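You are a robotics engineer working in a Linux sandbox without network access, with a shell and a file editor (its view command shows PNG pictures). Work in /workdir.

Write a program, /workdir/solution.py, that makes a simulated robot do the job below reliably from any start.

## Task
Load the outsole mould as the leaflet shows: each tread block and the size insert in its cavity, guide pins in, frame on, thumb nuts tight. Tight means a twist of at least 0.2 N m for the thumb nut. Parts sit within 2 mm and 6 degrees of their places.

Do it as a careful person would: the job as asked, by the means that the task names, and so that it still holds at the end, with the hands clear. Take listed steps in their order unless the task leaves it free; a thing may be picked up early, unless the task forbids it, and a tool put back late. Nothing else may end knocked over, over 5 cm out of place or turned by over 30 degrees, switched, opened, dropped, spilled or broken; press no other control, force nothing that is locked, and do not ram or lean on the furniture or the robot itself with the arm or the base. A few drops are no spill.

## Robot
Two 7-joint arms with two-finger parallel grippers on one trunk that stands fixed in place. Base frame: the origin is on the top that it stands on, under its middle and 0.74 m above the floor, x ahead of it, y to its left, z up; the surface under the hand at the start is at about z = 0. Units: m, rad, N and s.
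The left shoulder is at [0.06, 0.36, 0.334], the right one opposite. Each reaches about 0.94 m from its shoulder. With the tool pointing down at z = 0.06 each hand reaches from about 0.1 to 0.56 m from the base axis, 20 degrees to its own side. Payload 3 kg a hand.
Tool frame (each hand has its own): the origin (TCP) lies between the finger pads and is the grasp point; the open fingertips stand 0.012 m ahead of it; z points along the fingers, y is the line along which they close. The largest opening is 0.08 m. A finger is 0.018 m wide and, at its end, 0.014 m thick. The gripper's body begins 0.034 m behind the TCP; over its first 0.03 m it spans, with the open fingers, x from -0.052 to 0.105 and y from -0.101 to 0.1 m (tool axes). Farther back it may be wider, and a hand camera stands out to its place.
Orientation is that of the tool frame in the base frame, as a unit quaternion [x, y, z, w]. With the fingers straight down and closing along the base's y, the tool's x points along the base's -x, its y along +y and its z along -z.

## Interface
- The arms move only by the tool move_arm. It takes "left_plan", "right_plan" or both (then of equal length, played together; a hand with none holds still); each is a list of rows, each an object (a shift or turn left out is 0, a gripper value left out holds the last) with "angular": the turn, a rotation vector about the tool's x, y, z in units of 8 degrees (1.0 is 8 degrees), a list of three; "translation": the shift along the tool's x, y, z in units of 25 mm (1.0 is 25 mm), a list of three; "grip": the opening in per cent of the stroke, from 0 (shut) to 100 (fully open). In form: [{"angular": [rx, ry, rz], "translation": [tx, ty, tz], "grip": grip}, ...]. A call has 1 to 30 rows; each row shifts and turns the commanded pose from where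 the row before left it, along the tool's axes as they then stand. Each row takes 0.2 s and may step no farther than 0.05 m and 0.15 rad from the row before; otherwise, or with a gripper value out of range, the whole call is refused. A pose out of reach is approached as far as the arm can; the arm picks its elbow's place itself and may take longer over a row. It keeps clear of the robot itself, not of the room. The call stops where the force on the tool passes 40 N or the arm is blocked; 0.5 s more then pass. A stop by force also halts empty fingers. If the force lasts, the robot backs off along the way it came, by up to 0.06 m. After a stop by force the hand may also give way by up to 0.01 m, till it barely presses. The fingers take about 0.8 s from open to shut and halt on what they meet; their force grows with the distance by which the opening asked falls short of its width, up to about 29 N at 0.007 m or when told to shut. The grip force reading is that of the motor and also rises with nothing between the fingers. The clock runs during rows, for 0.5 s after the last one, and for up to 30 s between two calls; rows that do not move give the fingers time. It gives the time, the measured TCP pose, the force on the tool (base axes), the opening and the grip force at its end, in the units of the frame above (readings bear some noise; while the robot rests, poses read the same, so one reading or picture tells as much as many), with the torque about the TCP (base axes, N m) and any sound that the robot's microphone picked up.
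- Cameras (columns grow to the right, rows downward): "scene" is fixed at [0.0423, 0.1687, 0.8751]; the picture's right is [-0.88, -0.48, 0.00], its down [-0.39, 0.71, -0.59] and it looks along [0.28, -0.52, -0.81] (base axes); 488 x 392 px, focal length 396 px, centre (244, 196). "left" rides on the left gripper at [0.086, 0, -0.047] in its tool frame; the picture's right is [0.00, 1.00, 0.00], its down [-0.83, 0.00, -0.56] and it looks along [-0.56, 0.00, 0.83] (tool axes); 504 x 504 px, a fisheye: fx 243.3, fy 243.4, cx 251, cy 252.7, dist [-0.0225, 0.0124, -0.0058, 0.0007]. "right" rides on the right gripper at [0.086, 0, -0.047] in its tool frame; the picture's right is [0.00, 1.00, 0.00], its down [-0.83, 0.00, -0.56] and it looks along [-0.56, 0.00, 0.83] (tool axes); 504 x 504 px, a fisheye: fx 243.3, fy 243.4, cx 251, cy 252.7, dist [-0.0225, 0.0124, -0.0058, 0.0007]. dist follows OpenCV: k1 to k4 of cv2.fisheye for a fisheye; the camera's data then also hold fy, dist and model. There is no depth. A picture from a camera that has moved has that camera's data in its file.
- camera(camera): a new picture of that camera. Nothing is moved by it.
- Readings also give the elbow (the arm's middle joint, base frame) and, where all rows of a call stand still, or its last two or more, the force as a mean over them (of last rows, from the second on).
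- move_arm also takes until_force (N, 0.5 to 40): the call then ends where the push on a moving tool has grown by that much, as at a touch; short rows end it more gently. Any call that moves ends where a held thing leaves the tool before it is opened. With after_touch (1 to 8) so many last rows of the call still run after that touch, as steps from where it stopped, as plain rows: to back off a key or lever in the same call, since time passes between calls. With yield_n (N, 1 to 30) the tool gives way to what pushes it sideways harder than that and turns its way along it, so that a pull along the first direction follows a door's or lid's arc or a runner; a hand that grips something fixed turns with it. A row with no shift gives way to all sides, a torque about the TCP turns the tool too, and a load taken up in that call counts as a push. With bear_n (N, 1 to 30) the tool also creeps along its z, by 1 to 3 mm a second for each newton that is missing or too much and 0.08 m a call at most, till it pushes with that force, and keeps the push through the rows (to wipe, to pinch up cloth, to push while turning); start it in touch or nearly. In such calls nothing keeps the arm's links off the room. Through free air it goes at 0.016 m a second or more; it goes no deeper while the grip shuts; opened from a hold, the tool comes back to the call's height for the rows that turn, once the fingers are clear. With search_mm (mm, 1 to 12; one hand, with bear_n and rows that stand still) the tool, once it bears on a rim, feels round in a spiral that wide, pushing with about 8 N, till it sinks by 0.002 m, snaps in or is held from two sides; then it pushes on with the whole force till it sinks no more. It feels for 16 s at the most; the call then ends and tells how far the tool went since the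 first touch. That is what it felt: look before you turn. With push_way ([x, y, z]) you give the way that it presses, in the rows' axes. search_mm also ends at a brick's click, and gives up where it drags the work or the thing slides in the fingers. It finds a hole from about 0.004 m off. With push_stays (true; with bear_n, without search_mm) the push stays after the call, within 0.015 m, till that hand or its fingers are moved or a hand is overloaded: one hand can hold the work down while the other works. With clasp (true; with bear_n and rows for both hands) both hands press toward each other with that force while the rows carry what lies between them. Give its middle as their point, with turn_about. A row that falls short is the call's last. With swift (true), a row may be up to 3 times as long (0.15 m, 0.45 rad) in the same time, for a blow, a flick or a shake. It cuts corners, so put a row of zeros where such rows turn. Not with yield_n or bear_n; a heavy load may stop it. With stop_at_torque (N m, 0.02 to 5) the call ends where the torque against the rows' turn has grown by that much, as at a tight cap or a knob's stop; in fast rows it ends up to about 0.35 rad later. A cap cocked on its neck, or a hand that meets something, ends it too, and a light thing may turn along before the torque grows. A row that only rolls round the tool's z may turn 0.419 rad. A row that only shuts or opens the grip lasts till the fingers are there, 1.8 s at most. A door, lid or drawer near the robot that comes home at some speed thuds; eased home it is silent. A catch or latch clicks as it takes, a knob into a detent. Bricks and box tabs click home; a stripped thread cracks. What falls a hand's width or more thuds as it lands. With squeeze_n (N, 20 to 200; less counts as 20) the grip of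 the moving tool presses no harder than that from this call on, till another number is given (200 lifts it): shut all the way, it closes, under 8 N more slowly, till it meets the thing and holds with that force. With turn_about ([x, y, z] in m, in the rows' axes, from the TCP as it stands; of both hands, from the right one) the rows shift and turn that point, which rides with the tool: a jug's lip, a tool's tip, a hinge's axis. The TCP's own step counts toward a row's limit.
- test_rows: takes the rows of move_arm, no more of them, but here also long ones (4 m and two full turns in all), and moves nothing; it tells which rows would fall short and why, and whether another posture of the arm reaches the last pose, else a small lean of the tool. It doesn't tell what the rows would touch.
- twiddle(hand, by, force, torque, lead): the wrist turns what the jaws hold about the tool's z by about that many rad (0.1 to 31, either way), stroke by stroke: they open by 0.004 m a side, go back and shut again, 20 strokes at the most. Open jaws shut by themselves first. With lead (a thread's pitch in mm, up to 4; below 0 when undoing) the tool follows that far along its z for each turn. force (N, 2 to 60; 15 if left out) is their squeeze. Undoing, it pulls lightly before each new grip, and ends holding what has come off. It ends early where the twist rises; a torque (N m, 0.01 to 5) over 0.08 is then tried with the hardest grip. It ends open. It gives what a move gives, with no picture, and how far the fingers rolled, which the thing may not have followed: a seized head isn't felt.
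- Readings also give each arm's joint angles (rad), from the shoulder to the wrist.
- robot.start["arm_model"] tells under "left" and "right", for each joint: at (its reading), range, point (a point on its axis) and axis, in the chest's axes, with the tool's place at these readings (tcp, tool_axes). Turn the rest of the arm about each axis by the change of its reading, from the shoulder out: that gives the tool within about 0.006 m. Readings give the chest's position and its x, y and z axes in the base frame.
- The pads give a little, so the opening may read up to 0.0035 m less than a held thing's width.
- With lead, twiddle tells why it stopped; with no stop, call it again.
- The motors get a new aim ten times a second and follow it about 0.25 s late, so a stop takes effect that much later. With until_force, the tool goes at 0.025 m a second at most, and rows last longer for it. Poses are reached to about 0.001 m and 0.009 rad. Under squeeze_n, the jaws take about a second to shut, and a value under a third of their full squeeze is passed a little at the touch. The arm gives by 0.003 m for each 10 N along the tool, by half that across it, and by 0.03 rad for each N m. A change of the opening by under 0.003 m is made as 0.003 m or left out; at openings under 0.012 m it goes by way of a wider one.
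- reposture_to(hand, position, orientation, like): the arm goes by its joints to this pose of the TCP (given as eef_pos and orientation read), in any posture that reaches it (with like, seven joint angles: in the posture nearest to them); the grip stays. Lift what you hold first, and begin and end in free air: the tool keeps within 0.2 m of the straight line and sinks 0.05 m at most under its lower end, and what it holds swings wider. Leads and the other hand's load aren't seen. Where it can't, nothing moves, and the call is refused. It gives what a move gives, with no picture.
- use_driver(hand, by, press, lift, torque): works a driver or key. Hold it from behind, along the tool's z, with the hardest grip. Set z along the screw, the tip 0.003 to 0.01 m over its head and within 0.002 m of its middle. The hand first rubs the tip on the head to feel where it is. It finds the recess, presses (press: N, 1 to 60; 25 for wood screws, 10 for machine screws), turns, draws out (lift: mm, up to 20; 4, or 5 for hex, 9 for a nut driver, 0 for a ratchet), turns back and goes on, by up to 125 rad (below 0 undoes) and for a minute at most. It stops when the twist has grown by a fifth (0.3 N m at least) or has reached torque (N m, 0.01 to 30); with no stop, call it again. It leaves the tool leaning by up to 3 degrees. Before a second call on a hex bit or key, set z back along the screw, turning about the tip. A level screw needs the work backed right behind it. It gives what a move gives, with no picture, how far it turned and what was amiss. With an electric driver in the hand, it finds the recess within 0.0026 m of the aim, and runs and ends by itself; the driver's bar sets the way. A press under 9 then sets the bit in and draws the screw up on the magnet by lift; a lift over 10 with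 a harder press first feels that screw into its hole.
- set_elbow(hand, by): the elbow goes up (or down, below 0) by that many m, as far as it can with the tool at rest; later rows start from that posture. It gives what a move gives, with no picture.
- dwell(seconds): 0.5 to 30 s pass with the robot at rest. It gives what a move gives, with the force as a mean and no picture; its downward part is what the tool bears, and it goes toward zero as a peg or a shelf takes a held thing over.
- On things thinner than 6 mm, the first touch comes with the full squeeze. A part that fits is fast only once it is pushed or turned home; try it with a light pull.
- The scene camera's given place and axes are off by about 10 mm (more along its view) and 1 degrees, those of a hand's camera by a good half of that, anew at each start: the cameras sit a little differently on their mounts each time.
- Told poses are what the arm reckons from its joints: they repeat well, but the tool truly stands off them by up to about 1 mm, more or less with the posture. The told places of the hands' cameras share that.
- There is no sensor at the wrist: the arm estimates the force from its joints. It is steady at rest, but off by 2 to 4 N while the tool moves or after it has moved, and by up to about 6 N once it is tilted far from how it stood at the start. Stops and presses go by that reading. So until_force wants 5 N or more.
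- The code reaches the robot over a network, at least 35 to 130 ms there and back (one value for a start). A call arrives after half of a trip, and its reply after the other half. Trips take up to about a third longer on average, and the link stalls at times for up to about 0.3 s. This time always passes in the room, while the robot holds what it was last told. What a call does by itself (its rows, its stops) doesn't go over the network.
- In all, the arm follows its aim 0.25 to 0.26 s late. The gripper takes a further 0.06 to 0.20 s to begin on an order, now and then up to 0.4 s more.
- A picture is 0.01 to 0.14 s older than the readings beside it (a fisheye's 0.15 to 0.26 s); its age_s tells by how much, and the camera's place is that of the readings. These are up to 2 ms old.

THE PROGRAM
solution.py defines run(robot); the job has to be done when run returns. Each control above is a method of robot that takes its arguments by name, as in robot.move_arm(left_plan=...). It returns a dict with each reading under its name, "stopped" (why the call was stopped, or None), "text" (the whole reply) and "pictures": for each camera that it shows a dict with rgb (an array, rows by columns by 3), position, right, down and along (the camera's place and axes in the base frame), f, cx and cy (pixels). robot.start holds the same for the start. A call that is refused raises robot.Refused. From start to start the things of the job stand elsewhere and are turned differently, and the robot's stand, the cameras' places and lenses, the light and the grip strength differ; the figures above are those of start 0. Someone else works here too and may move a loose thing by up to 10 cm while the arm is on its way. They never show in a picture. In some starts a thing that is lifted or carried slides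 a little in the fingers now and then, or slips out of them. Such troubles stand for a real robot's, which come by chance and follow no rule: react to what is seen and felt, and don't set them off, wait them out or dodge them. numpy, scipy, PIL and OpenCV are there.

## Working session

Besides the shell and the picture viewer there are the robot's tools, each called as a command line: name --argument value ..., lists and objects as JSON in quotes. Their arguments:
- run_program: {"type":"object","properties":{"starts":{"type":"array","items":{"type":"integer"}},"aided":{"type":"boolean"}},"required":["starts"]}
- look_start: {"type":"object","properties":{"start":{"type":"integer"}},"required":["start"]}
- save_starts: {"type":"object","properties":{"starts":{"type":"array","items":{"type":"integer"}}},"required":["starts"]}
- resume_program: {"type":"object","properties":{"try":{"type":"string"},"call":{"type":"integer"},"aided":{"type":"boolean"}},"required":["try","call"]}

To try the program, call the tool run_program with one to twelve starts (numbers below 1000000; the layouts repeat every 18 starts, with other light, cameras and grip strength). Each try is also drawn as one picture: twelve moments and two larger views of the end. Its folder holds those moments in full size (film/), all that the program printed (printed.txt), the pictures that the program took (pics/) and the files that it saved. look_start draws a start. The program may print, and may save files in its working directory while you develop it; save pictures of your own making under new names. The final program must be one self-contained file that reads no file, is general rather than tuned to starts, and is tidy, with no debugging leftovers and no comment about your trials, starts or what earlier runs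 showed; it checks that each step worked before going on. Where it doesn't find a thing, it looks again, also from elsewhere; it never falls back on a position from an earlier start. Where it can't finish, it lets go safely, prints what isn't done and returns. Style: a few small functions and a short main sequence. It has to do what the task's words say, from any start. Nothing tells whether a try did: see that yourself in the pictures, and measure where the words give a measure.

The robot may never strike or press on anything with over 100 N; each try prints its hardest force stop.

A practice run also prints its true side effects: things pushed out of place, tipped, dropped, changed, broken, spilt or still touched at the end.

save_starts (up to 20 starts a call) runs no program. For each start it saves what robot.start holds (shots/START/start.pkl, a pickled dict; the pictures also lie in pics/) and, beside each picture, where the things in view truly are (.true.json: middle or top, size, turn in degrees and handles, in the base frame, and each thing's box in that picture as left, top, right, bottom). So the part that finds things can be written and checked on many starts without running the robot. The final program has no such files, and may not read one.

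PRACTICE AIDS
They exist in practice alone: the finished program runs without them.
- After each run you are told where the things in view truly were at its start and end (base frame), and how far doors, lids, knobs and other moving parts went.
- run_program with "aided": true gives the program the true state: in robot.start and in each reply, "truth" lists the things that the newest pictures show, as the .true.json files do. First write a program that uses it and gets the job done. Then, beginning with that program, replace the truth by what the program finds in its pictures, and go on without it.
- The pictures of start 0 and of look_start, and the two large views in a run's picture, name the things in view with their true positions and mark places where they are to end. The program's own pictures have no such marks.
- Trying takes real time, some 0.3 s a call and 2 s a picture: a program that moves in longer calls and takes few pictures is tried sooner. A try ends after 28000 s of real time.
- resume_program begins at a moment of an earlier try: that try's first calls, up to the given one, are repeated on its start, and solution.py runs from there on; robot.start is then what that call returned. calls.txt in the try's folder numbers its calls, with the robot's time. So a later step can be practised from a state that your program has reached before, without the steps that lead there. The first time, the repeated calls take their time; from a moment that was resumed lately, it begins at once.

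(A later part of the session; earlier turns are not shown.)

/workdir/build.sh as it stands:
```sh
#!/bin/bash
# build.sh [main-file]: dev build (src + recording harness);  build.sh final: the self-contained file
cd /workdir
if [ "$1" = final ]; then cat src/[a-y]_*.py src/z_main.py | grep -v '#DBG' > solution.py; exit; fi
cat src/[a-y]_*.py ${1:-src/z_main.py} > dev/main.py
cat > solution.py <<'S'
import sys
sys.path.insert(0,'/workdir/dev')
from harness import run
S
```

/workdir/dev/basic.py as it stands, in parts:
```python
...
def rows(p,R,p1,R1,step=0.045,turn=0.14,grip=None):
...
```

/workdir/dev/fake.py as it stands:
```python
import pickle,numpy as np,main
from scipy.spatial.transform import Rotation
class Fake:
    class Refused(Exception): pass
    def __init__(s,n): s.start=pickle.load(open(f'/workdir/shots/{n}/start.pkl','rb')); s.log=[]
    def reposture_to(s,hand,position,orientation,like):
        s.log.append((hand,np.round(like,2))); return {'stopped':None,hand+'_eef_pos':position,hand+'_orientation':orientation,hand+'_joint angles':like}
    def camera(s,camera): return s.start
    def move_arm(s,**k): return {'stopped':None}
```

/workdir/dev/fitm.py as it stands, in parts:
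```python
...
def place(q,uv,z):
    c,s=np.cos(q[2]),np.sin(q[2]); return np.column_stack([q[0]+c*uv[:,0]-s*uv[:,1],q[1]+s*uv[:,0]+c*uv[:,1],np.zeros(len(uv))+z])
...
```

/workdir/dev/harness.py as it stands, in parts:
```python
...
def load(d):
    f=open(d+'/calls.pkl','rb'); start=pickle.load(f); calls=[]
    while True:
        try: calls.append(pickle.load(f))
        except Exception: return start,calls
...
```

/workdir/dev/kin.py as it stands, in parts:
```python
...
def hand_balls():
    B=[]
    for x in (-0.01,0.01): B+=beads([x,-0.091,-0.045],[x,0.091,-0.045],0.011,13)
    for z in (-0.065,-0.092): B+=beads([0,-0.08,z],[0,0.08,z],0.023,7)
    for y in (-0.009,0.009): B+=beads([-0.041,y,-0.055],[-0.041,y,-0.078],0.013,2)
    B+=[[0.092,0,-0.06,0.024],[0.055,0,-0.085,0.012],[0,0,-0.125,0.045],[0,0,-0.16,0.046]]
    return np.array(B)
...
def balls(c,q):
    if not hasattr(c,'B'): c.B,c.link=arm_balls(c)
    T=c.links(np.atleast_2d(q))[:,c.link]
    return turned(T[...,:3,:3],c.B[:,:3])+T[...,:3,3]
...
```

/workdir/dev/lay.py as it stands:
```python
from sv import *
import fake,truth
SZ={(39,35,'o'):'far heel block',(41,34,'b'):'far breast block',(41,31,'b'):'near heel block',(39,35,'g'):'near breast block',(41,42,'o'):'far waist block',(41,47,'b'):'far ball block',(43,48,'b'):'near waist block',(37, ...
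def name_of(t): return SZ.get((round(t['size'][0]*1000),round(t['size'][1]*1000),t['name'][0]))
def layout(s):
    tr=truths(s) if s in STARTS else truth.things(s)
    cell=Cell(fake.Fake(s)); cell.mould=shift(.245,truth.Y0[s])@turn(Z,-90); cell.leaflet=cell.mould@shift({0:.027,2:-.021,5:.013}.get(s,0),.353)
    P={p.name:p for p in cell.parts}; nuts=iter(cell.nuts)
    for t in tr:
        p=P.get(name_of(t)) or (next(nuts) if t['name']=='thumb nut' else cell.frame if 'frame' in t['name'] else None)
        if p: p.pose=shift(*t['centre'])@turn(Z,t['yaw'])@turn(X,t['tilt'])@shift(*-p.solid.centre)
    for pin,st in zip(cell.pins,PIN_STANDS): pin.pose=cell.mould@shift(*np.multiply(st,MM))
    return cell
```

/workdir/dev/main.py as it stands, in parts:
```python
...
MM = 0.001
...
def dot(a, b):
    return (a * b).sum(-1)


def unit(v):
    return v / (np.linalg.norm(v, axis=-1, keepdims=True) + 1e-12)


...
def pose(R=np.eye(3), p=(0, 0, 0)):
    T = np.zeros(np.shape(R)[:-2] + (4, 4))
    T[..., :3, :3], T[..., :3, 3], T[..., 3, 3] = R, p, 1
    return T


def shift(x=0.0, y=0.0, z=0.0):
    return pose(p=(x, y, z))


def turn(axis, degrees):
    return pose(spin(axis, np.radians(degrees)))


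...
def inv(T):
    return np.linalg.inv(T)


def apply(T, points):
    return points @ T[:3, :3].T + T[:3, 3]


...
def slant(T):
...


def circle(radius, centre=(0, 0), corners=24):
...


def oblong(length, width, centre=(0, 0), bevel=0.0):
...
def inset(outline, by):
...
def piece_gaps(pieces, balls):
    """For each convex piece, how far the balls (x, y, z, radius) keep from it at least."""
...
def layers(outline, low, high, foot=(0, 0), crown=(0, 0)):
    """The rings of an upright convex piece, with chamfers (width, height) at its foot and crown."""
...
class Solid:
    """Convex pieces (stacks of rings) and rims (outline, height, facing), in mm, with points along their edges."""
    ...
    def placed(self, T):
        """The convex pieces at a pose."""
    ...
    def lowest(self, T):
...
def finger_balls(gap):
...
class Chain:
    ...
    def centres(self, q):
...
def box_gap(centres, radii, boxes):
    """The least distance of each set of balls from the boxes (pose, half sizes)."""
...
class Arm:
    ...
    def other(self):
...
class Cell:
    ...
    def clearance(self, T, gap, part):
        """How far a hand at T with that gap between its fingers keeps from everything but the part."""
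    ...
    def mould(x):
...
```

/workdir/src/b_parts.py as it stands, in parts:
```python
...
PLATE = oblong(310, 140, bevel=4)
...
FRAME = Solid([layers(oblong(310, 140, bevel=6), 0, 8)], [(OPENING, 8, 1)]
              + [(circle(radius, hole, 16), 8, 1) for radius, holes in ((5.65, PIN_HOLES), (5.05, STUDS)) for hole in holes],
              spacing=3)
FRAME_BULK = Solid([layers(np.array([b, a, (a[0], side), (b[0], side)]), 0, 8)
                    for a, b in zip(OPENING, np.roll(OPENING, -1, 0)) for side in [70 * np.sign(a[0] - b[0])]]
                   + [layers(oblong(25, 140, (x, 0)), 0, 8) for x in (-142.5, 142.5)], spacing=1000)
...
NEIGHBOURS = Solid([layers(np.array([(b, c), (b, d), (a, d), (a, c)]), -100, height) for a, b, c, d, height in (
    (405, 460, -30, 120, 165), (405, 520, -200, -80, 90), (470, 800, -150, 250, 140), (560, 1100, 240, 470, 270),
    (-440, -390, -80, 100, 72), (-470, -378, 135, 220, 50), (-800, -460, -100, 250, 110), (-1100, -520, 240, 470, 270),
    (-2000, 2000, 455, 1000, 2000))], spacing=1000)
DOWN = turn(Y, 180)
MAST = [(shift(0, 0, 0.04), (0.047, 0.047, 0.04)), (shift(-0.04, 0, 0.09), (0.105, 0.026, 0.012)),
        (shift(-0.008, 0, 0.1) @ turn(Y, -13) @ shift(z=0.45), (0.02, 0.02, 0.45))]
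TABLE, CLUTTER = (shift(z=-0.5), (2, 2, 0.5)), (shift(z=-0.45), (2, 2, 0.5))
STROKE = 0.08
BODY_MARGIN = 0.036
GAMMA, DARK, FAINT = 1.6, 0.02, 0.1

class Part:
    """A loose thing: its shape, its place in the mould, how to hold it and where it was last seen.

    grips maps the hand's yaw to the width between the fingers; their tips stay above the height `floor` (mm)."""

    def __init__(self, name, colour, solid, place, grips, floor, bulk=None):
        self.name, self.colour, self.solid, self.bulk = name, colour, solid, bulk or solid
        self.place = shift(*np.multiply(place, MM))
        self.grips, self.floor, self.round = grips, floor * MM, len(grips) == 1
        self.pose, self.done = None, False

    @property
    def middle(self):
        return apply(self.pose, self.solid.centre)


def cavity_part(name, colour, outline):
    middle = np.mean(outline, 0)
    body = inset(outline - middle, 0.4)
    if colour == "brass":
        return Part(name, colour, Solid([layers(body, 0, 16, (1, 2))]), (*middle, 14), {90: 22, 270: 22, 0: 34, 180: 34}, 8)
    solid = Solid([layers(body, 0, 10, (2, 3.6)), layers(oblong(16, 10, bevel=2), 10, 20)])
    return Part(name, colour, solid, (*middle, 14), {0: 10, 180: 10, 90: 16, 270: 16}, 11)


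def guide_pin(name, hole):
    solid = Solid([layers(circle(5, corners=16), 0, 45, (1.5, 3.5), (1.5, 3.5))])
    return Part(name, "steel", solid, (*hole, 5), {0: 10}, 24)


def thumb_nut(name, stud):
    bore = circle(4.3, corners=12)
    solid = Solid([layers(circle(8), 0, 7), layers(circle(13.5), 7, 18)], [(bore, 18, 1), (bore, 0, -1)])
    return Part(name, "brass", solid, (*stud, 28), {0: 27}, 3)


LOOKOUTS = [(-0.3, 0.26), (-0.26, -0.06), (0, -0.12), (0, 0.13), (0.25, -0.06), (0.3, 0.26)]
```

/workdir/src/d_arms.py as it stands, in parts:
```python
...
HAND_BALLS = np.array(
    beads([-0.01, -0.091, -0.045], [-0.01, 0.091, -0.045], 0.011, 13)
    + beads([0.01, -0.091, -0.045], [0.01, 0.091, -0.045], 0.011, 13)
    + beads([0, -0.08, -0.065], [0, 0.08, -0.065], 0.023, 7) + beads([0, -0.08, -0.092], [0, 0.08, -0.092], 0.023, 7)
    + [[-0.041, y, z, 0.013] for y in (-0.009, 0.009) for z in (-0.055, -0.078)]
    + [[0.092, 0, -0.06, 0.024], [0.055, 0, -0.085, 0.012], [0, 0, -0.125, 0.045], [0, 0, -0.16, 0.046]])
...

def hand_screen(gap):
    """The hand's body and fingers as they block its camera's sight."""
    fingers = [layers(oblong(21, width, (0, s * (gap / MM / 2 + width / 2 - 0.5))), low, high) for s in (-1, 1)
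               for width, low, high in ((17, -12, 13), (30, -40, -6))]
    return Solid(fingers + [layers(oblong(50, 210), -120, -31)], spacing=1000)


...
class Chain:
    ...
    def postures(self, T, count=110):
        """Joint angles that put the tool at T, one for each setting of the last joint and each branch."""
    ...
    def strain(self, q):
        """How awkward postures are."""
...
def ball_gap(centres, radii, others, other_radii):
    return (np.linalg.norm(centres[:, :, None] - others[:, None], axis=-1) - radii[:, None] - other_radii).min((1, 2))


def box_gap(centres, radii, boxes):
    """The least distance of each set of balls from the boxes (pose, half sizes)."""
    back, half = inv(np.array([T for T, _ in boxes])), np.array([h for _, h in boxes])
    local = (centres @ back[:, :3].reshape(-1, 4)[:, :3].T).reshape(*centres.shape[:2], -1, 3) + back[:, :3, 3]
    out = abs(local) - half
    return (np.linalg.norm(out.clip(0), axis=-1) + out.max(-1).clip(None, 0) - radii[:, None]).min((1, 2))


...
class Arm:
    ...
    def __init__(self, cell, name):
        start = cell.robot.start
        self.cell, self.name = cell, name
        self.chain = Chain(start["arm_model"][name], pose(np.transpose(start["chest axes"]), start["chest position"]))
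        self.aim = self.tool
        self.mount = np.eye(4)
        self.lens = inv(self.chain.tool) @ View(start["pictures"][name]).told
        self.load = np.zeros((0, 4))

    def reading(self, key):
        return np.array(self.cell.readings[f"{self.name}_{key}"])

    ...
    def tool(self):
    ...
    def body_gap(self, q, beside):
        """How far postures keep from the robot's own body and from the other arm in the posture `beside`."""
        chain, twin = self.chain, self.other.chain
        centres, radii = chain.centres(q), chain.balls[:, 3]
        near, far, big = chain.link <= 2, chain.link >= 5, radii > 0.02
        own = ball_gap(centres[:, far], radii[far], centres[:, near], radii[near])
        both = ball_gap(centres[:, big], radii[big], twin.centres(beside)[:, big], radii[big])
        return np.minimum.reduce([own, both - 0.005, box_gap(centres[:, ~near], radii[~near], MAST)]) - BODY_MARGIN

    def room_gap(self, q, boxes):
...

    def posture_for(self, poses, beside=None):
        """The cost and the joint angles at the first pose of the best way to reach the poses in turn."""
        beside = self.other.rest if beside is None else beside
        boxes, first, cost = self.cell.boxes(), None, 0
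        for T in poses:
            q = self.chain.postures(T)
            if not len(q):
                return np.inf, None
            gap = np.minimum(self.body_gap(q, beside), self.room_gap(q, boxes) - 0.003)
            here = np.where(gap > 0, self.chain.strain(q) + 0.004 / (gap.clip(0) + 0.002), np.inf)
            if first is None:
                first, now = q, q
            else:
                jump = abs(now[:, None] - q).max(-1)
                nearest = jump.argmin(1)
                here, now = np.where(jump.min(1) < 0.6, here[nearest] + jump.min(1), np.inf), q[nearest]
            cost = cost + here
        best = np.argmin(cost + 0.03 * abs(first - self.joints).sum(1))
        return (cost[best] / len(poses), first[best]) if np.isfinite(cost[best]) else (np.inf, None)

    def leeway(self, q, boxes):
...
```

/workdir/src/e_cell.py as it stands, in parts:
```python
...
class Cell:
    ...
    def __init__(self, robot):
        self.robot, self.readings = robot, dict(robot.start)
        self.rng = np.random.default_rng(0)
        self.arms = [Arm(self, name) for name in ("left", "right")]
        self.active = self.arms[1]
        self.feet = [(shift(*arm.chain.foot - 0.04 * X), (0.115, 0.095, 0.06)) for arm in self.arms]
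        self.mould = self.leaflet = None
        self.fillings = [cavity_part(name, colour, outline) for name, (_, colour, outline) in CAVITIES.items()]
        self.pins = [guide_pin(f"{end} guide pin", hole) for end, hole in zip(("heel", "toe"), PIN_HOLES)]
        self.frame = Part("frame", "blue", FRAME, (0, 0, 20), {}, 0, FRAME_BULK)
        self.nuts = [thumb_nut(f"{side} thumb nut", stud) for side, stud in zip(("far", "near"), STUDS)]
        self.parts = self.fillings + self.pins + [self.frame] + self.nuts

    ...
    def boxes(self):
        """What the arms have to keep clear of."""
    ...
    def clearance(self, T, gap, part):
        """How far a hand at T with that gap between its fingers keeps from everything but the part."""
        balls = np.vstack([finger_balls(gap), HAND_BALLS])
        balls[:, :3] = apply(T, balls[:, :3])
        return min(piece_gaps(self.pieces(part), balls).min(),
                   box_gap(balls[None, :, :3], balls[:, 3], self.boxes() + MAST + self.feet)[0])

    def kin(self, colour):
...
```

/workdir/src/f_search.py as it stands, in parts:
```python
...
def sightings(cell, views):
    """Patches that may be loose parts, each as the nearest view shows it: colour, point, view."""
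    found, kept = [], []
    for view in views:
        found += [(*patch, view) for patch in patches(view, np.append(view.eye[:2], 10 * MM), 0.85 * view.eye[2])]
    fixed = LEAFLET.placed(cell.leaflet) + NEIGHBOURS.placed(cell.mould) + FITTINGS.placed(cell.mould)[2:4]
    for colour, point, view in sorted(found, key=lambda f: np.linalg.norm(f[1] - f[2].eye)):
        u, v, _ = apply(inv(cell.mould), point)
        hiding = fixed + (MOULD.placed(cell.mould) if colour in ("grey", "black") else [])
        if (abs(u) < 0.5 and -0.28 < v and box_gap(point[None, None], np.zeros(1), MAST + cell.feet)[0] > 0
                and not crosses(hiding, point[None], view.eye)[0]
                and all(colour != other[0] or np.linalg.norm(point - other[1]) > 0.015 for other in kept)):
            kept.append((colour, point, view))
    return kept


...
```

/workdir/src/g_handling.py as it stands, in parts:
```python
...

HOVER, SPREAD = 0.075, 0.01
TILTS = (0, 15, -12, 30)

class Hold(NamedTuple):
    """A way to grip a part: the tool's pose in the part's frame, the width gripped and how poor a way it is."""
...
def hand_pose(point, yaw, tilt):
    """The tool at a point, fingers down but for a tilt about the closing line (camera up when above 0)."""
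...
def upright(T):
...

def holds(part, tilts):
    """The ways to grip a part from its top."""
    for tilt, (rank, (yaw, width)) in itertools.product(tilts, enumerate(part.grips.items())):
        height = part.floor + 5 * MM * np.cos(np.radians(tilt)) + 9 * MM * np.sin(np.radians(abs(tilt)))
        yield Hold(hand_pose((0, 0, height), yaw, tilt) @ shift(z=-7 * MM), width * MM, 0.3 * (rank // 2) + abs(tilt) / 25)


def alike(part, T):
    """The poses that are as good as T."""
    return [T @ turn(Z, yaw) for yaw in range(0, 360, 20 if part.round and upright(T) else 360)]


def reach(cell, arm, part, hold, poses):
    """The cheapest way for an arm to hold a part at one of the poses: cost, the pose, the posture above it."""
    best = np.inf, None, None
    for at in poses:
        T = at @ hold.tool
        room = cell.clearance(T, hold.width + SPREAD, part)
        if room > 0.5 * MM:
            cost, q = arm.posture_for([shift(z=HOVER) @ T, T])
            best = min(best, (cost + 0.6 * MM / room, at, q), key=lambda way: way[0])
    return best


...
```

```bash
cd /workdir/dev; cat > t21.py <<'E'
from lay import *
import re,collections
cell=layout(3); A={a.name:a for a in cell.arms}; rows=[]
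for s in (3,5):
    for name,q0,qo,Ts,text in pickle.load(open(f'../runs/012_start{s}/oracle.pkl','rb')):
        m=re.search(r'row (\d)[^(]*\(row \d: ([^;]*); short by ([\d.]+) m and ([\d.]+) rad',text)
        if not m: rows.append(('ok',text[:50])); continue
        if m[1]=='1': rows.append(('row1',m[2][:30])); continue
        arm=A[name]; d=unit(Ts[0][:3,3]-Ts[1][:3,3]); T=Ts[1].copy(); T[:3,3]+=d*float(m[3])
        B=np.vstack([HAND_BALLS,finger_balls(.08),[[0,0,-.207,.05],[0,0,-.247,.045]]]); c=apply(T,B[:,:3])[None]; r=B[:,3]
        mast=np.linalg.norm(Ts[1][:2,3])<.06
        if mast:
            G=np.array([[box_gap(c[:,i:i+1],r[i:i+1],[b])[0] for b in MAST] for i in range(len(r))])
        else:
            tw=arm.other.chain; G=np.linalg.norm(c[0][:,None]-tw.centres(qo)[0],axis=-1)-r[:,None]-tw.balls[:,3]
        i,j=np.unravel_index(G.argmin(),G.shape)
        rows.append(('mast' if mast else 'other',m[2][-12:],round(G.min()*1000),(B[i,:3]*1000).round().astype(int).tolist(),int(j),round(slant(T@DOWN)),round(T[2,3]*1000),float(m[4]),float(m[3])))
print(collections.Counter(r[:2] for r in rows))
for k in('mast','other'):
    R=sorted((r for r in rows if r[0]==k and 'body' in r[1]),key=lambda r:(r[4],r[2]))
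    print(k,len(R)); print('; '.join('%d %s j%d t%d z%d'%(r[2],str(r[3]).replace(' ',''),r[4],r[5],r[6]) for r in R))
print(set(t[-1][:200] for t in pickle.load(open('../runs/012_start3/oracle.pkl','rb'))[:3]))
E
python t21.py
```

```text
Counter({('mast', "robot's body"): 89, ('other', "robot's body"): 69, ('other', 'he other arm'): 53, ('row1', "the arm would meet the robot's"): 32, ('row1', 'joint 4 at its end (1 is at th'): 12, ('row1', 'the arm would meet the other a'): 12, ('other', 'he shoulder)'): 6, ('row1', 'joint 2, 4 at its end (1 is at'): 5, ('ok', 'every row is in reach'): 4, ('row1', 'joint 4, 7 at its end (1 is at'): 4, ('row1', 'joint 7 at its end (1 is at th'): 1, ('row1', 'joint 3, 4, 7 at its end (1 is'): 1})
mast 89
-23 [10,91,-45] j0 t0 z23; -22 [-10,-91,-45] j0 t20 z23; -21 [92,0,-60] j0 t0 z23; -21 [92,0,-60] j0 t0 z23; -21 [92,0,-60] j0 t0 z23; -21 [92,0,-60] j0 t0 z23; -15 [92,0,-60] j0 t20 z23; -15 [-41,-9,-55] j0 t0 z23; -15 [0,80,-65] j0 t20 z23; -15 [-41,-9,-55] j0 t0 z23; -15 [-41,-9,-55] j0 t0 z23; -14 [92,0,-60] j0 t20 z23; -11 [0,-54,-20] j0 t0 z60; -10 [5,-44,8] j0 t45 z23; -10 [5,50,8] j0 t45 z23; -10 [5,44,8] j0 t20 z60; -9 [-5,44,8] j0 t20 z60; -5 [92,0,-60] j0 t20 z23; -4 [5,-50,8] j0 t45 z23; 10 [-10,-91,-45] j0 t0 z23; -32 [0,80,-65] j1 t0 z23; -30 [0,80,-65] j1 t0 z23; -29 [0,-80,-65] j1 t20 z23; -28 [0,80,-65] j1 t0 z23; -27 [0,80,-65] j1 t0 z23; -27 [0,80,-65] j1 t20 z23; -26 [0,-80,-65] j1 t20 z23; -26 [0,-80,-65] j1 t20 z23; -24 [-41,9,-55] j1 t20 z23; -20 [0,53,-65] j1 t20 z23; -19 [0,80,-65] j1 t45 z60; -18 [0,53,-65] j1 t45 z60; -17 [-41,-9,-78] j1 t20 z23; -17 [-41,-9,-55] j1 t20 z60; -17 [-41,9,-78] j1 t20 z23; -17 [0,80,-92] j1 t45 z23; -17 [-41,-9,-78] j1 t20 z23; -16 [0,-53,-65] j1 t20 z23; -15 [-5,-44,8] j1 t45 z100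; -14 [10,-91,-45] j1 t20 z60; -14 [-41,-9,-78] j1 t0 z23; -14 [-5,-50,8] j1 t0 z100; -14 [-41,-9,-78] j1 t0 z23; -14 [0,-54,-20] j1 t0 z60; -14 [-10,-76,-45] j1 t20 z60; -14 [10,91,-45] j1 t45 z60; -14 [10,-91,-45] j1 t20 z60; -13 [0,-54,-20] j1 t0 z60; -13 [-41,-9,-55] j1 t20 z23; -12 [0,80,-65] j1 t45 z60; -12 [92,0,-60] j1 t20 z23; -11 [0,-80,-65] j1 t45 z60; -11 [55,0,-85] j1 t20 z23; -11 [0,-54,-20] j1 t20 z60; -10 [0,54,-20] j1 t0 z60; -9 [0,-54,-20] j1 t0 z60; -9 [-5,44,8] j1 t0 z100; -9 [5,-50,8] j1 t20 z100; -9 [5,44,8] j1 t0 z100; -8 [-10,91,-45] j1 t0 z60; -8 [-10,0,-45] j1 t0 z60; -8 [0,54,-20] j1 t0 z60; -7 [-10,-15,-45] j1 t20 z60; -6 [92,0,-60] j1 t0 z60; -6 [92,0,-60] j1 t0 z60; -5 [-5,50,0] j1 t45 z100; -4 [0,-80,-65] j1 t0 z23; -4 [-5,-44,8] j1 t20 z100; -4 [0,-80,-65] j1 t0 z23; -3 [-5,44,8] j1 t0 z100; -3 [5,50,8] j1 t0 z100; -1 [0,-80,-65] j1 t0 z23; -1 [-5,-50,0] j1 t20 z100; 0 [-10,91,-45] j1 t20 z60; 0 [-41,9,-55] j1 t20 z23; 1 [-5,50,0] j1 t20 z100; 3 [-5,-44,8] j1 t20 z100; 4 [0,80,-65] j1 t0 z23; -10 [92,0,-60] j2 t20 z100; -7 [92,0,-60] j2 t0 z100; -7 [92,0,-60] j2 t20 z100; -3 [92,0,-60] j2 t0 z100; -2 [92,0,-60] j2 t20 z60; -2 [0,0,-247] j2 t45 z60; -1 [-41,-9,-55] j2 t0 z100; 0 [92,0,-60] j2 t0 z100; 3 [10,-91,-45] j2 t20 z100; 4 [0,0,-247] j2 t45 z60; 7 [0,-80,-92] j2 t45 z100
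other 69
29 [-10,91,-45] j0 t45 z23; 30 [-10,91,-45] j0 t20 z23; 31 [92,0,-60] j0 t0 z23; 31 [-10,-91,-45] j0 t0 z23; 31 [10,91,-45] j0 t0 z23; 31 [-5,50,8] j0 t20 z23; 32 [10,-91,-45] j0 t20 z23; 32 [10,91,-45] j0 t20 z23; 33 [-5,50,8] j0 t20 z60; 33 [10,-91,-45] j0 t20 z23; 33 [5,-50,8] j0 t45 z60; 33 [10,91,-45] j0 t20 z23; 33 [-5,-50,8] j0 t20 z60; 34 [92,0,-60] j0 t0 z23; 34 [92,0,-60] j0 t0 z23; 34 [-10,91,-45] j0 t0 z23; 34 [5,-50,8] j0 t45 z60; 34 [92,0,-60] j0 t0 z23; 39 [-5,50,8] j0 t20 z60; 79 [10,-91,-45] j0 t20 z23; 145 [10,-91,-45] j0 t45 z60; 32 [92,0,-60] j1 t20 z23; 34 [92,0,-60] j1 t20 z23; 37 [10,91,-45] j1 t20 z60; 37 [10,-91,-45] j1 t20 z60; 37 [10,-91,-45] j1 t45 z60; 38 [-10,-91,-45] j1 t20 z60; 40 [-41,-9,-55] j1 t20 z23; 40 [-10,-91,-45] j1 t20 z60; 41 [-41,9,-55] j1 t20 z23; 58 [0,80,-92] j1 t45 z60; 164 [-5,-50,8] j2 t20 z60; 44 [-10,91,-45] j3 t20 z100; 45 [10,91,-45] j3 t20 z100; 45 [-10,-91,-45] j3 t20 z100; 45 [-10,-91,-45] j3 t20 z100; 46 [-10,91,-45] j3 t20 z100; 11 [0,0,-247] j4 t45 z60; 13 [0,0,-247] j4 t45 z23; 27 [0,0,-247] j4 t45 z23; 11 [0,0,-247] j7 t20 z23; 17 [0,0,-247] j7 t0 z23; 19 [0,0,-247] j7 t0 z60; 21 [0,0,-247] j7 t0 z23; 21 [0,0,-207] j7 t20 z100; 26 [0,0,-207] j7 t20 z100; 26 [0,0,-207] j7 t0 z100; 27 [0,0,-207] j7 t0 z100; 27 [0,0,-207] j7 t0 z100; 29 [0,0,-207] j7 t0 z100; 29 [0,0,-207] j7 t0 z100; 29 [0,0,-207] j7 t0 z100; 29 [0,0,-207] j7 t0 z100; 30 [0,0,-247] j7 t0 z60; 30 [0,0,-247] j7 t0 z60; 30 [0,0,-247] j7 t0 z23; 30 [0,0,-207] j7 t0 z100; 31 [0,0,-247] j7 t0 z23; 31 [0,0,-207] j7 t0 z100; 32 [0,0,-207] j7 t0 z100; 32 [0,0,-207] j7 t0 z100; 32 [0,0,-247] j7 t0 z60; 34 [0,0,-247] j7 t0 z60; 35 [0,0,-247] j7 t45 z100; 37 [0,0,-247] j7 t0 z60; 38 [0,0,-247] j7 t0 z60; 38 [0,0,-247] j7 t20 z23; 40 [0,0,-247] j7 t0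 z60; 42 [0,0,-207] j7 t20 z100
{'right hand would fall short: row 2 (row 2: the arm would meet the other arm; short by 0.208 m and 0.0 rad; no clear posture reaches the last pose from here)', 'right hand would fall short: row 1, 2 (row 1: joint 2, 4 at its end (1 is at the shoulder); short by 0.165 m and 0.262 rad; no clear posture reaches the last pose from here)', 'right hand would fall short: row 2 (row 2: the arm would meet the other arm; short by 0.092 m and 0.0 rad; no clear posture reaches the last pose from here)'}
```

```bash
cd /workdir && python - <<'E'
p='/workdir/src/b_parts.py'
s=open(p).read()
a=s.index("MAST = "); b=s.index("TABLE, CLUTTER")
s=s[:a]+'''MAST = [(turn(Z, yaw), (0.047, 0.0195, 0.08)) for yaw in (0, 45, 90, 135)] + [
    (shift(-0.04, 0, 0.09), (0.105, 0.026, 0.012)), (shift(-0.008, 0, 0.1) @ turn(Y, -13) @ shift(z=0.45), (0.024, 0.02, 0.45))]
'''+s[b:]
s=s.replace("BODY_MARGIN = 0.036","BODY_MARGIN, MAST_MARGIN = 0.036, 0.006")
open(p,'w').write(s)
p='/workdir/src/d_arms.py'
s=open(p).read()
s=s.replace('''        return np.minimum.reduce([own, both - 0.005, box_gap(centres[:, ~near], radii[~near], MAST)]) - BODY_MARGIN
''','''        mast = box_gap(centres[:, ~near], radii[~near] + 0.015 * (chain.link[~near] < 7), MAST)
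        return np.minimum(np.minimum(own, both - 0.005) - BODY_MARGIN, mast - MAST_MARGIN)
''')
s=s.replace('''    return (np.linalg.norm(centres[:, :, None] - others[:, None], axis=-1) - radii[:, None] - other_radii).min((1, 2))
''','''    squares = dot(centres, centres)[:, :, None] + dot(others, others)[:, None] - 2 * centres @ others.transpose(0, 2, 1)
    return (np.sqrt(abs(squares)) - radii[:, None] - other_radii).min((1, 2))
''')
s=s.replace('''    local = (centres @ back[:, :3].reshape(-1, 4)[:, :3].T).reshape(*centres.shape[:2], -1, 3) + back[:, :3, 3]
    out = abs(local) - half
    return (np.linalg.norm(out.clip(0), axis=-1) + out.max(-1).clip(None, 0) - radii[:, None]).min((1, 2))
''','''    x, y, z = (abs(centres @ back[:, i, :3].T + back[:, i, 3]) - half[:, i] for i in range(3))
    outside = np.sqrt(np.maximum(x, 0) ** 2 + np.maximum(y, 0) ** 2 + np.maximum(z, 0) ** 2)
    return (np.where(outside > 0, outside, np.maximum(np.maximum(x, y), z)) - radii[:, None]).min((1, 2))
''')
s=s.replace('''        self.load = np.zeros((0, 4))
''','''        self.load = np.zeros((0, 4))
        q = self.chain.postures(pose(p=self.chain.foot) @ turn(Z, self.chain.side * 35) @ shift(0.36, 0, 0.36) @ DOWN)
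        self.rest = q[self.chain.strain(q).argmin()]
''')
s=s[:s.index("\n    @property\n    def rest")]
s=s.replace('''    def posture_for(self, poses, beside=None):''','''    def posture_for(self, poses):''')
s=s.replace('''        beside = self.other.rest if beside is None else beside
''','')
s=s.replace("self.body_gap(q, beside), self.room","self.body_gap(q, self.other.rest), self.room")
s=s.replace('''            cost = cost + here
''','''            cost = cost + here
            if not np.isfinite(cost).any():
                return np.inf, None
''')
s=s.replace("return (cost[best] / len(poses), first[best]) if np.isfinite(cost[best]) else (np.inf, None)","return cost[best] / len(poses), first[best]")
open(p,'w').write(s)

p='/workdir/src/g_handling.py'
s=open(p).read()
s=s.replace("HOVER, SPREAD = 0.075, 0.01\nTILTS = (0, 15, -12, 30)","LIFT, SPREAD = 0.025, 0.01\nTILTS = (0, 15, -12, 30, -22, 48)")
a=s.index("def reach")
s=s[:a]+'''class Reach(NamedTuple):
    """A way to a part: its cost, the part's pose, and the tool's pose and the posture where the approach begins."""
    cost: float = np.inf
    at: np.ndarray = None
    hover: np.ndarray = None
    posture: np.ndarray = None


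def cheapest(*ways):
    return min(ways, key=lambda way: way[0])


def reach(cell, arm, part, hold, poses):
    """The best way for an arm to hold a part at one of the poses."""
    best = Reach()
    for at in poses:
        T = at @ hold.tool
        room = cell.clearance(T, hold.width + SPREAD, part)
        if room < 0.5 * MM or not np.isfinite(arm.posture_for([T])[0]):
            continue
        near = shift(z=LIFT) @ T
        outward = unit(min((T[:3, 3] * [1, 1, 0] - foot for foot in (0, arm.chain.foot, arm.other.chain.foot)), key=np.linalg.norm))
        for extra, hover in ((0, near @ shift(z=-0.05)), (0.3, shift(*0.045 * outward + 0.02 * Z) @ near)):
            cost, q = arm.posture_for([hover, near, T])
            best = cheapest(best, Reach(cost + extra + 0.6 * MM / room, at, hover, q))
            if cost < 1:
                break
    return best


def finishes(cell, part):
    """The arms and holds that can set a part in its place, cheapest first: cost, arm, hold, reach."""
    ways = []
    for hold, arm in itertools.product(holds(part, TILTS[:4]), cell.arms):
        if hold.cost < min([way[0] for way in ways], default=np.inf) + 1:
            end = reach(cell, arm, part, hold, alike(part, cell.mould @ part.place))
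            ways.append((hold.cost + end.cost, arm, hold, end))
    return sorted((way for way in ways if np.isfinite(way[0])), key=lambda way: way[0])


def direct_plan(cell, part, start, ways, limit):
    """The best plan under a cost limit that takes a part from a pose to its place: cost, arm, hold, both reaches."""
    best = (limit,)
    for cost, arm, hold, end in ways:
        if cost + 0.4 < best[0]:
            begin = reach(cell, arm, part, hold, alike(part, start))
            best = cheapest(best, (cost + begin.cost + 0.2 * (arm is not cell.active), arm, hold, begin, end))
    return best[1:]


def pickups(cell, part):
    """The arms and holds that can lift a part from where it lies, cheapest first: cost, arm, hold, reach."""
    ways = []
    for hold, arm in itertools.product(holds(part, TILTS) if upright(part.pose) else odd_holds(part), cell.arms):
        if hold.cost < min([way[0] for way in ways], default=np.inf) + 0.6:
            begin = reach(cell, arm, part, hold, alike(part, part.pose))
            ways.append((hold.cost + begin.cost, arm, hold, begin))
    return sorted((way for way in ways if np.isfinite(way[0])), key=lambda way: way[0])


def odd_holds(part):
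    """The ways to grip a nut that is not upright; the cheap ones let it be turned far toward upright."""
    axis, found = part.pose[:3, 2], []
    lean = np.degrees(np.arctan2(axis[1], axis[0]))
    for yaw, tilt, back in itertools.product(range(0, 360, 30 if axis[2] < -0.96 else 180), TILTS, (0, 3, 6)):
        T = hand_pose(apply(part.pose, 12.5 * MM * Z), lean + yaw, tilt) @ shift(z=-back * MM)
        hold = Hold(inv(part.pose) @ T, part.grips[0] * MM, 0)
        gain = slant(part.pose) - slant(set_down(part, hold))
        found.append(hold._replace(cost=back / 10 + 3 * (1 - gain / min(slant(part.pose), 75))))
    return sorted(found, key=lambda hold: hold.cost)


def set_down(part, hold):
    """The most upright pose in which a held part can be set on the table at the origin."""
    poses = [hand_pose((0, 0, 0), 0, tilt) @ inv(hold.tool) for tilt in range(-22, 55, 1)]
    T = min(poses, key=slant)
    balls = np.vstack([finger_balls(hold.width), HAND_BALLS])
    hand = (apply(T @ hold.tool, balls[:, :3])[:, 2] - balls[:, 3]).min()
    return shift(*-apply(T, part.solid.centre) * [1, 1, 0] - min(part.solid.lowest(T), hand - 3.5 * MM) * Z) @ T


def free_spots(cell, part):
    """Places on the table with room round them, those on the part's way to the mould first."""
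    spots = apply(cell.mould, np.array([(u, v, 0.01) for u in np.arange(-0.36, 0.37, 0.03) for v in np.arange(-0.15, 0.2, 0.03)]))
    pieces = cell.pieces(part) + NEIGHBOURS.placed(cell.mould) + (FRAME.placed(cell.frame.pose) if cell.frame.pose is not None else [])
    room = np.array([piece_gaps(pieces, np.append(spot, 0)[None]).min() for spot in spots])
    goal = apply(cell.mould, part.place[:3, 3])
    way = np.linalg.norm(spots - part.middle, axis=1) + np.linalg.norm(spots - goal, axis=1) - 4 * room.clip(0, 0.08)
    return [spots[i] * [1, 1, 0] for i in np.argsort(way) if room[i] > 0.045]


def relay_plan(cell, part, ways):
    """A plan that moves a part to a free spot from which it can go on: arm, hold, both reaches."""
    spots = free_spots(cell, part)
    for slack in (1.2, 2.5):
        for _, arm, hold, begin in pickups(cell, part)[:4]:
            lying = set_down(part, hold)
            for spot, yaw in itertools.product(spots[:40], range(0, 360, 45)):
                end = reach(cell, arm, part, hold, [shift(*spot) @ turn(Z, yaw) @ lying])
                if end.cost < slack + 0.5 and (not ways or direct_plan(cell, part, end.at, ways, ways[0][0] + slack + 0.2)):
                    return arm, hold, begin, end
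    return ()
'''
open(p,'w').write(s)
E
./build.sh; cd dev; cat > t19.py <<'E'
from lay import *
import sys,time
def hd(h): return round(slant(h.tool@DOWN))
for s in map(int,sys.argv[1:]):
    cell=layout(s); t0=time.time(); out=[]
    for n in cell.nuts:
        if n.pose is not None and n.middle[2]>.02: n.pose=None
    for p in cell.fillings+cell.pins:
        if p.pose is None: out.append('?'); continue
        W=finishes(cell,p)
        if not W: out.append('NOPLACE'); continue
        r=direct_plan(cell,p,p.pose,W,W[0][0]+2.5)
        if r: out.append('%s%.1f+%.1f%s'%(r[0].name[0],r[2].cost,r[3].cost,'t%d'%hd(r[1]) if hd(r[1]) else ''))
        else:
            t1=time.time(); r=relay_plan(cell,p,W)
            out.append('[%s%.1f t%d %.0fs]'%(r[0].name[0],r[2].cost,hd(r[1]),time.time()-t1) if r else 'FAIL(%s %s %d)'%(p.name,(p.middle[:2]*1000).round(),len(pickups(cell,p))))
        p.pose=cell.mould@p.place
    print(s,truth.Y0[s],' '.join(out),round(time.time()-t0),flush=True)
E
export OMP_NUM_THREADS=1 OPENBLAS_NUM_THREADS=1; timeout 550 python t19.py 0 1 2 3 4 5 6 7 8 > /tmp/o1 & timeout 550 python t19.py 9 10 11 12 13 14 15 16 17 > /tmp/o2; wait; cat /tmp/o1 /tmp/o2 | tr -s ' '
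```

```text
0 -0.35 l0.3+1.2t12 r0.6+1.7t12 l0.6+0.8 l0.4+0.7t12 r1.2+2.5 r0.3+1.9 l0.3+1.5t15 r1.4+2.1t12 r1.3+2.2t12 r0.9+1.7t15 r1.8+2.1t12 r0.4+1.9 l0.3+0.3 r0.4+2.1 16
1 -0.35 FAIL(size insert [ 434. -163.] 0) [r1.8 t0 4s] l0.5+0.8 l0.3+0.7t12 r0.5+2.1t12 r0.6+1.9 l0.8+0.9t30 r0.4+2.1t12 r0.6+2.2t12 r0.4+1.9 [r0.3 t0 0s] r0.5+1.0t30 l0.3+0.3 r0.3+2.1 21
2 -0.35 [l0.6 t22 1s] r0.5+0.5t30 l0.5+0.8 l0.3+0.7t15 r0.5+2.1t12 [r0.5 t12 0s] [l0.8 t48 1s] r1.0+2.6 r1.4+2.2t12 r0.6+2.5t15 r0.4+2.6 r0.4+1.9 l0.3+0.3 r0.3+2.1 22
3 -0.05 r0.4+0.6 FAIL(far heel block [ 622. -305.] 0) r0.7+0.5 r0.3+0.4 [l0.6 t22 1s] l0.4+0.3 l0.4+0.3 r0.3+0.7 r0.4+0.5t15 [l1.0 t12 1s] l0.6+0.6t12 [r1.8 t12 1s] r0.4+0.3 l0.5+0.3t12 29
4 -0.15 l0.5+0.5 FAIL(far heel block [ 147. -493.] 0) r0.3+0.5 r0.3+0.5 l0.6+0.6t12 l0.6+0.4 l0.9+0.4 r0.6+1.7t12 [r1.5 t0 3s] r0.6+1.6 [l0.8 t48 2s] r0.4+2.0 r0.3+0.3 r0.4+2.0t12 33
5 -0.05 r0.5+0.5t12 [l1.0 t22 3s] FAIL(far breast block [156. 267.] 0) r0.3+0.4 r0.5+0.6t15 r0.8+0.5 [r0.9 t12 2s] r0.3+0.7 l0.7+0.8 [l1.0 t48 1s] l0.4+0.9 [r1.0 t12 0s] r0.4+0.3 l0.5+0.3t12 39
6 -0.05 r0.6+0.6 FAIL(far heel block [ 31. -240.] 0) r0.6+0.8t30 FAIL(near heel block [620. 214.] 0) l0.6+0.7t12 [l0.7 t48 1s] r0.4+0.7t12 r0.3+0.7 [l0.9 t22 2s] l0.8+0.3t12 l0.4+0.9 l0.6+0.3 r0.4+0.3 l0.5+0.3t12 34
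7 -0.05 FAIL(size insert [103. -40.] 0) l0.5+0.5 [r0.8 t22 1s] r0.5+0.9 l0.9+0.7t12 [r0.6 t22 1s] r0.3+0.6 r0.3+0.7 l0.9+0.4 [r2.3 t0 1s] l0.5+0.8 r0.4+1.5 r0.4+0.3 l0.5+0.3t12 34
8 -0.05 r0.6+0.6 l0.3+0.5 [r0.9 t22 1s] r0.9+0.5t15 r0.6+1.0 l0.4+0.4 r0.4+1.1 r0.3+1.0 l0.5+0.7t12 l0.5+0.3t12 r0.5+1.1t12 l0.7+0.7t12 r0.4+0.3 l0.5+0.3t12 30
9 -0.05 r0.4+0.9t12 l0.6+0.5 ? r0.6+0.4 [l0.6 t22 2s] l0.6+0.3 r0.3+0.6 l0.3+0.5 ? ? l0.3+0.3 [r0.8 t48 0s] r0.4+0.3 l0.5+0.3t12 24
10 -0.25 l0.7+0.7 FAIL(far heel block [ 117. -481.] 0) l0.8+0.3t12 l0.6+0.3 [r1.8 t12 1s] l0.8+0.6 l1.7+0.5t15 l0.3+0.8t15 [r0.5 t12 24s] r0.7+1.7t15 r1.3+2.2t12 r0.4+1.3t30 l0.3+0.3 NOPLACE 47
11 -0.35 l0.4+1.2t12 r0.6+1.7 [l0.7 t12 1s] l0.6+0.7t15 r0.7+2.5 [l0.8 t22 1s] r0.4+1.7t15 r1.4+2.1t12 r1.6+2.2t12 r0.5+1.6t30 r0.8+2.6 r0.4+1.9 l0.3+0.3 r0.3+2.1 19
12 -0.3 l0.7+0.7t12 [r1.7 t0 12s] [r1.2 t30 1s] l0.5+0.6t12 r0.8+2.4 r0.7+2.1t12 l0.3+0.8t15 l0.3+1.5t12 [r1.7 t0 2s] [r0.5 t48 2s] [r0.6 t0 1s] FAIL(toe block [ 629. -624.] 0) l0.3+0.3 r0.4+2.0t12 38
13 -0.05 r0.5+0.6 ? r0.3+0.4 r0.3+0.4 r0.3+0.9 ? r0.4+0.4t15 ? l0.5+0.4t12 l0.6+0.3 l0.5+0.8 l0.3+0.3 r0.4+0.3 l0.5+0.3t12 26
14 -0.35 l0.5+1.2t12 r1.0+1.7 l0.3+0.8 l0.3+0.7t12 r0.6+2.1t12 l0.3+1.5t15 r1.1+0.7t30 FAIL(near waist block [111. -14.] 0) r0.5+2.2t12 r0.3+1.9 r1.3+1.4t30 r0.5+1.9 l0.3+0.3 r0.3+2.1 18
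15 -0.2 l1.0+0.5 r1.3+0.6 r0.3+0.5t15 l0.4+0.3 r0.7+1.0t12 r0.9+1.6 FAIL(far ball block [ 154. -235.] 0) l0.4+0.6t12 r0.6+1.6t30 FAIL(far front block [ 129. -460.] 0) FAIL(near front block [ 133. -533.] 0) r0.7+1.2t30 r0.3+0.4 NOPLACE 25
16 -0.05 l0.9+0.6 [l0.9 t22 3s] [l2.1 t12 1s] r0.6+0.4 l0.3+1.1 r0.3+0.5 r0.3+0.6 r0.3+0.7 l1.0+0.4 l0.9+0.4t15 [l0.7 t22 1s] l0.6+0.4 r0.4+0.3 l0.5+0.3t12 36
17 -0.35 l0.7+0.6t30 r0.4+1.7 l0.7+0.8 r0.5+2.0 [r1.7 t12 6s] [l0.4 t0 1s] r1.3+1.6t12 r0.5+2.1t12 [r0.6 t12 1s] r0.4+1.9 r0.9+1.4t30 r0.8+1.0t30 l0.3+0.3 r0.3+2.1 25
```

```bash
cd /workdir && python - <<'E'
p='/workdir/src/b_parts.py'
s=open(p).read()
a=s.index("class Part"); b=s.index("LOOKOUTS")
s=s[:a]+'''class Part:
    """A loose thing: its shape, its place in the mould and where it was last seen.

    It is gripped by the section `handle`, with the fingertips above the height `floor` (all in mm)."""

    def __init__(self, name, colour, solid, place, handle, floor, bulk=None):
        self.name, self.colour, self.solid, self.bulk = name, colour, solid, bulk or solid
        self.place, self.handle, self.floor = shift(*np.multiply(place, MM)), handle * MM, floor * MM
        self.round = len(handle) > 12
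        self.pose, self.done = None, False

    @property
    def middle(self):
        return apply(self.pose, self.solid.centre)


def cavity_part(name, colour, outline):
    middle = np.mean(outline, 0)
    body, lug = inset(outline - middle, 0.4), oblong(16, 10, bevel=2)
    if colour == "brass":
        return Part(name, colour, Solid([layers(body, 0, 16, (1, 2))]), (*middle, 14), body, 8)
    return Part(name, colour, Solid([layers(body, 0, 10, (2, 3.6)), layers(lug, 10, 20)]), (*middle, 14), lug, 11)


def guide_pin(name, hole):
    shaft = circle(5, corners=16)
    return Part(name, "steel", Solid([layers(shaft, 0, 45, (1.5, 3.5), (1.5, 3.5))]), (*hole, 5), shaft, 24)


def thumb_nut(name, stud):
    bore, disc = circle(4.3, corners=12), circle(13.5)
    solid = Solid([layers(circle(8), 0, 7), layers(disc, 7, 18)], [(bore, 18, 1), (bore, 0, -1)])
    return Part(name, "brass", solid, (*stud, 28), disc, 3)


'''+s[b:]
open(p,'w').write(s)
p='/workdir/src/e_cell.py'
s=open(p).read()
s=s.replace("(0, 0, 20), {}, 0, FRAME_BULK","(0, 0, 20), PLATE, 0, FRAME_BULK")
s=s.replace('''        balls = np.vstack([finger_balls(gap), HAND_BALLS])
        balls[:, :3] = apply(T, balls[:, :3])
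        return min(piece_gaps(self.pieces(part), balls).min(),
                   box_gap(balls[None, :, :3], balls[:, 3], self.boxes() + MAST + self.feet)[0])
''','''        balls = hand_balls(T, gap)
        centres, radii = balls[None, :, :3], balls[:, 3]
        room = min(box_gap(centres, radii, self.boxes() + MAST)[0] - 2 * MM,
                   ball_gap(centres, radii, self.feet[None, :, :3], self.feet[:, 3])[0] - BODY_MARGIN + 2 * MM)
        return min(room, piece_gaps(self.pieces(part), balls).min()) if room > 0 else room
''')
s=s.replace("self.feet = [(shift(*arm.chain.foot - 0.04 * X), (0.115, 0.095, 0.06)) for arm in self.arms]","self.feet = np.vstack([arm.chain.balls[arm.chain.link == 0] for arm in self.arms])")
open(p,'w').write(s)
p='/workdir/src/f_search.py'
s=open(p).read()
s=s.replace('''box_gap(point[None, None], np.zeros(1), MAST + cell.feet)[0] > 0
                and not''','''box_gap(point[None, None], np.zeros(1), MAST)[0] > 0
                and (np.linalg.norm(cell.feet[:, :3] - point, axis=1) > cell.feet[:, 3] + 0.01).all()
                and not''')
open(p,'w').write(s)
p='/workdir/src/d_arms.py'
s=open(p).read()
s=s.replace('''def hand_screen''','''def hand_balls(T, gap):
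    balls = np.vstack([finger_balls(gap), HAND_BALLS])
    return np.column_stack([apply(T, balls[:, :3]), balls[:, 3]])


def hand_screen''')
open(p,'w').write(s)
p='/workdir/src/g_handling.py'
s=open(p).read()
a=s.index("def holds"); b=s.index("def alike")
s=s[:a]+'''def hold_on(part, yaw, tilt, lean=0, aside=0):
    """A grip from the top; the fingers may lean along their closing line (degrees) or stand aside (mm)."""
    section = part.handle @ turn(Z, yaw)[:2, :2]
    middle, (length, width) = (section.min(0) + section.max(0)) / 2, np.ptp(section, axis=0)
    T = turn(Z, yaw) @ shift(*middle + [aside * MM, 0]) @ turn(X, lean) @ hand_pose((0, 0, 0), 0, tilt) @ shift(z=-7 * MM)
    dip = 5 * MM * np.cos(np.radians(tilt)) + 9 * MM * np.sin(np.radians(abs(tilt))) + 0.012 * np.sin(np.radians(abs(lean)))
    cost = 0.3 * (width > length + MM) + 0.6 * (yaw % 90 > 0) + abs(tilt) / 25 + abs(lean) / 10 + abs(aside) / 6
    return Hold(shift(z=part.floor + dip) @ T, width, cost)


def holds(part, rough=False):
    """The ways to grip a part from its top, best first; rough ones only serve to move it elsewhere."""
    yaws = range(0, 360, 360 if part.round else 15 if rough else 90)
    skews = itertools.product((0, 15, -15), (0, 7, -7)) if rough and not part.round else [(0, 0)]
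    return sorted((hold_on(part, yaw, tilt, *skew) for skew, yaw, tilt in itertools.product(skews, yaws, TILTS)),
                  key=lambda hold: hold.cost)


'''+s[b:]
s=s.replace("holds(part, TILTS[:4])","holds(part)").replace("holds(part, TILTS) if","holds(part, True) if")
s=s.replace("part.grips[0] * MM","27 * MM")
s=s.replace('''    balls = np.vstack([finger_balls(hold.width), HAND_BALLS])
    hand = (apply(T @ hold.tool, balls[:, :3])[:, 2] - balls[:, 3]).min()
''','''    hand = (hand_balls(T @ hold.tool, hold.width) @ [0, 0, 1, -1]).min()
''')
open(p,'w').write(s)
E
./build.sh; cd dev; cat > t22.py <<'E'
from lay import *
import sys,time
CASES=[(1,'size insert'),(3,'far heel block'),(4,'far heel block'),(5,'far breast block'),(6,'far heel block'),(6,'near heel block'),(7,'size insert'),(10,'far heel block'),(12,'toe block'),(14,'near waist block'),(15,'far ball block'),(15,'far front block'),(15,'near front block')]
def desc(T): 
    z=-T[:3,2]; return 'lean to %d by %d, side %d'%(np.degrees(np.arctan2(z[1],z[0])),slant(T@DOWN),np.degrees(np.arcsin(T[2,1])))
if __name__=='__main__':
  for s,n in CASES[int(sys.argv[1])::2]:
    cell=layout(s)
    for p in cell.fillings:
        if p.name==n: break
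        p.pose=cell.mould@p.place
    t0=time.time(); W=pickups(cell,p)
    print(s,n,(p.middle[:2]*1000).round(),len(W),*[(w[1].name[0],round(w[2].cost,1),round(w[3].cost,1),desc(w[3].at@w[2].tool)) for w in W[:1]],round(time.time()-t0),flush=True)
  for s in (10,15)[int(sys.argv[1])::2]:
    cell=layout(s); p=cell.pins[1]; print(s,[(w[1].name[0],round(w[2].cost,1),round(w[3].cost,1),desc(w[3].at@w[2].tool)) for w in finishes(cell,p)])
E
export OMP_NUM_THREADS=1 OPENBLAS_NUM_THREADS=1; timeout 550 python t22.py 0 > /tmp/o1 & timeout 550 python t22.py 1 > /tmp/o2; wait; cat /tmp/o1 /tmp/o2 | tr -s ' ' | sed 's/np.float64//g'
```

```text
1 size insert [ 434. -163.] 18 ('l', (0.6), (0.7), 'lean to 56 by 0, side 0') 1
4 far heel block [ 147. -493.] 0 1
6 far heel block [ 31. -240.] 3 ('l', (2.6), (1.1), 'lean to 93 by 22, side 0') 1
7 size insert [103. -40.] 43 ('r', (1.8), (0.6), 'lean to 25 by 29, side 0') 4
12 toe block [ 629. -624.] 16 ('r', (0.6), (0.7), 'lean to -159 by 0, side 0') 1
15 far ball block [ 154. -235.] 29 ('r', (1.4), (1.9), 'lean to 16 by 12, side 0') 3
15 near front block [ 133. -533.] 12 ('r', (2.4), (1.9), 'lean to -12 by 15, side -14') 2
10 [('l', (1.9), (0.8), 'lean to 29 by 47, side 0'), ('r', (1.9), (0.9), 'lean to -49 by 47, side 0')]
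3 far heel block [ 622. -305.] 0 1
5 far breast block [156. 267.] 9 ('r', (1.5), (0.6), 'lean to -54 by 21, side 0') 1
6 near heel block [620. 214.] 8 ('l', (3.4), (0.9), 'lean to 131 by 47, side 0') 2
10 far heel block [ 117. -481.] 20 ('r', (2.5), (0.9), 'lean to -91 by 47, side 0') 2
14 near waist block [111. -14.] 26 ('l', (1.8), (0.7), 'lean to 3 by 21, side 0') 2
15 far front block [ 129. -460.] 0 1
15 [('l', (0.9), (0.9), 'lean to 30 by 21, side 0'), ('l', (1.9), (0.8), 'lean to 50 by 47, side 0'), ('r', (1.9), (0.9), 'lean to 50 by 47, side 0')]
```

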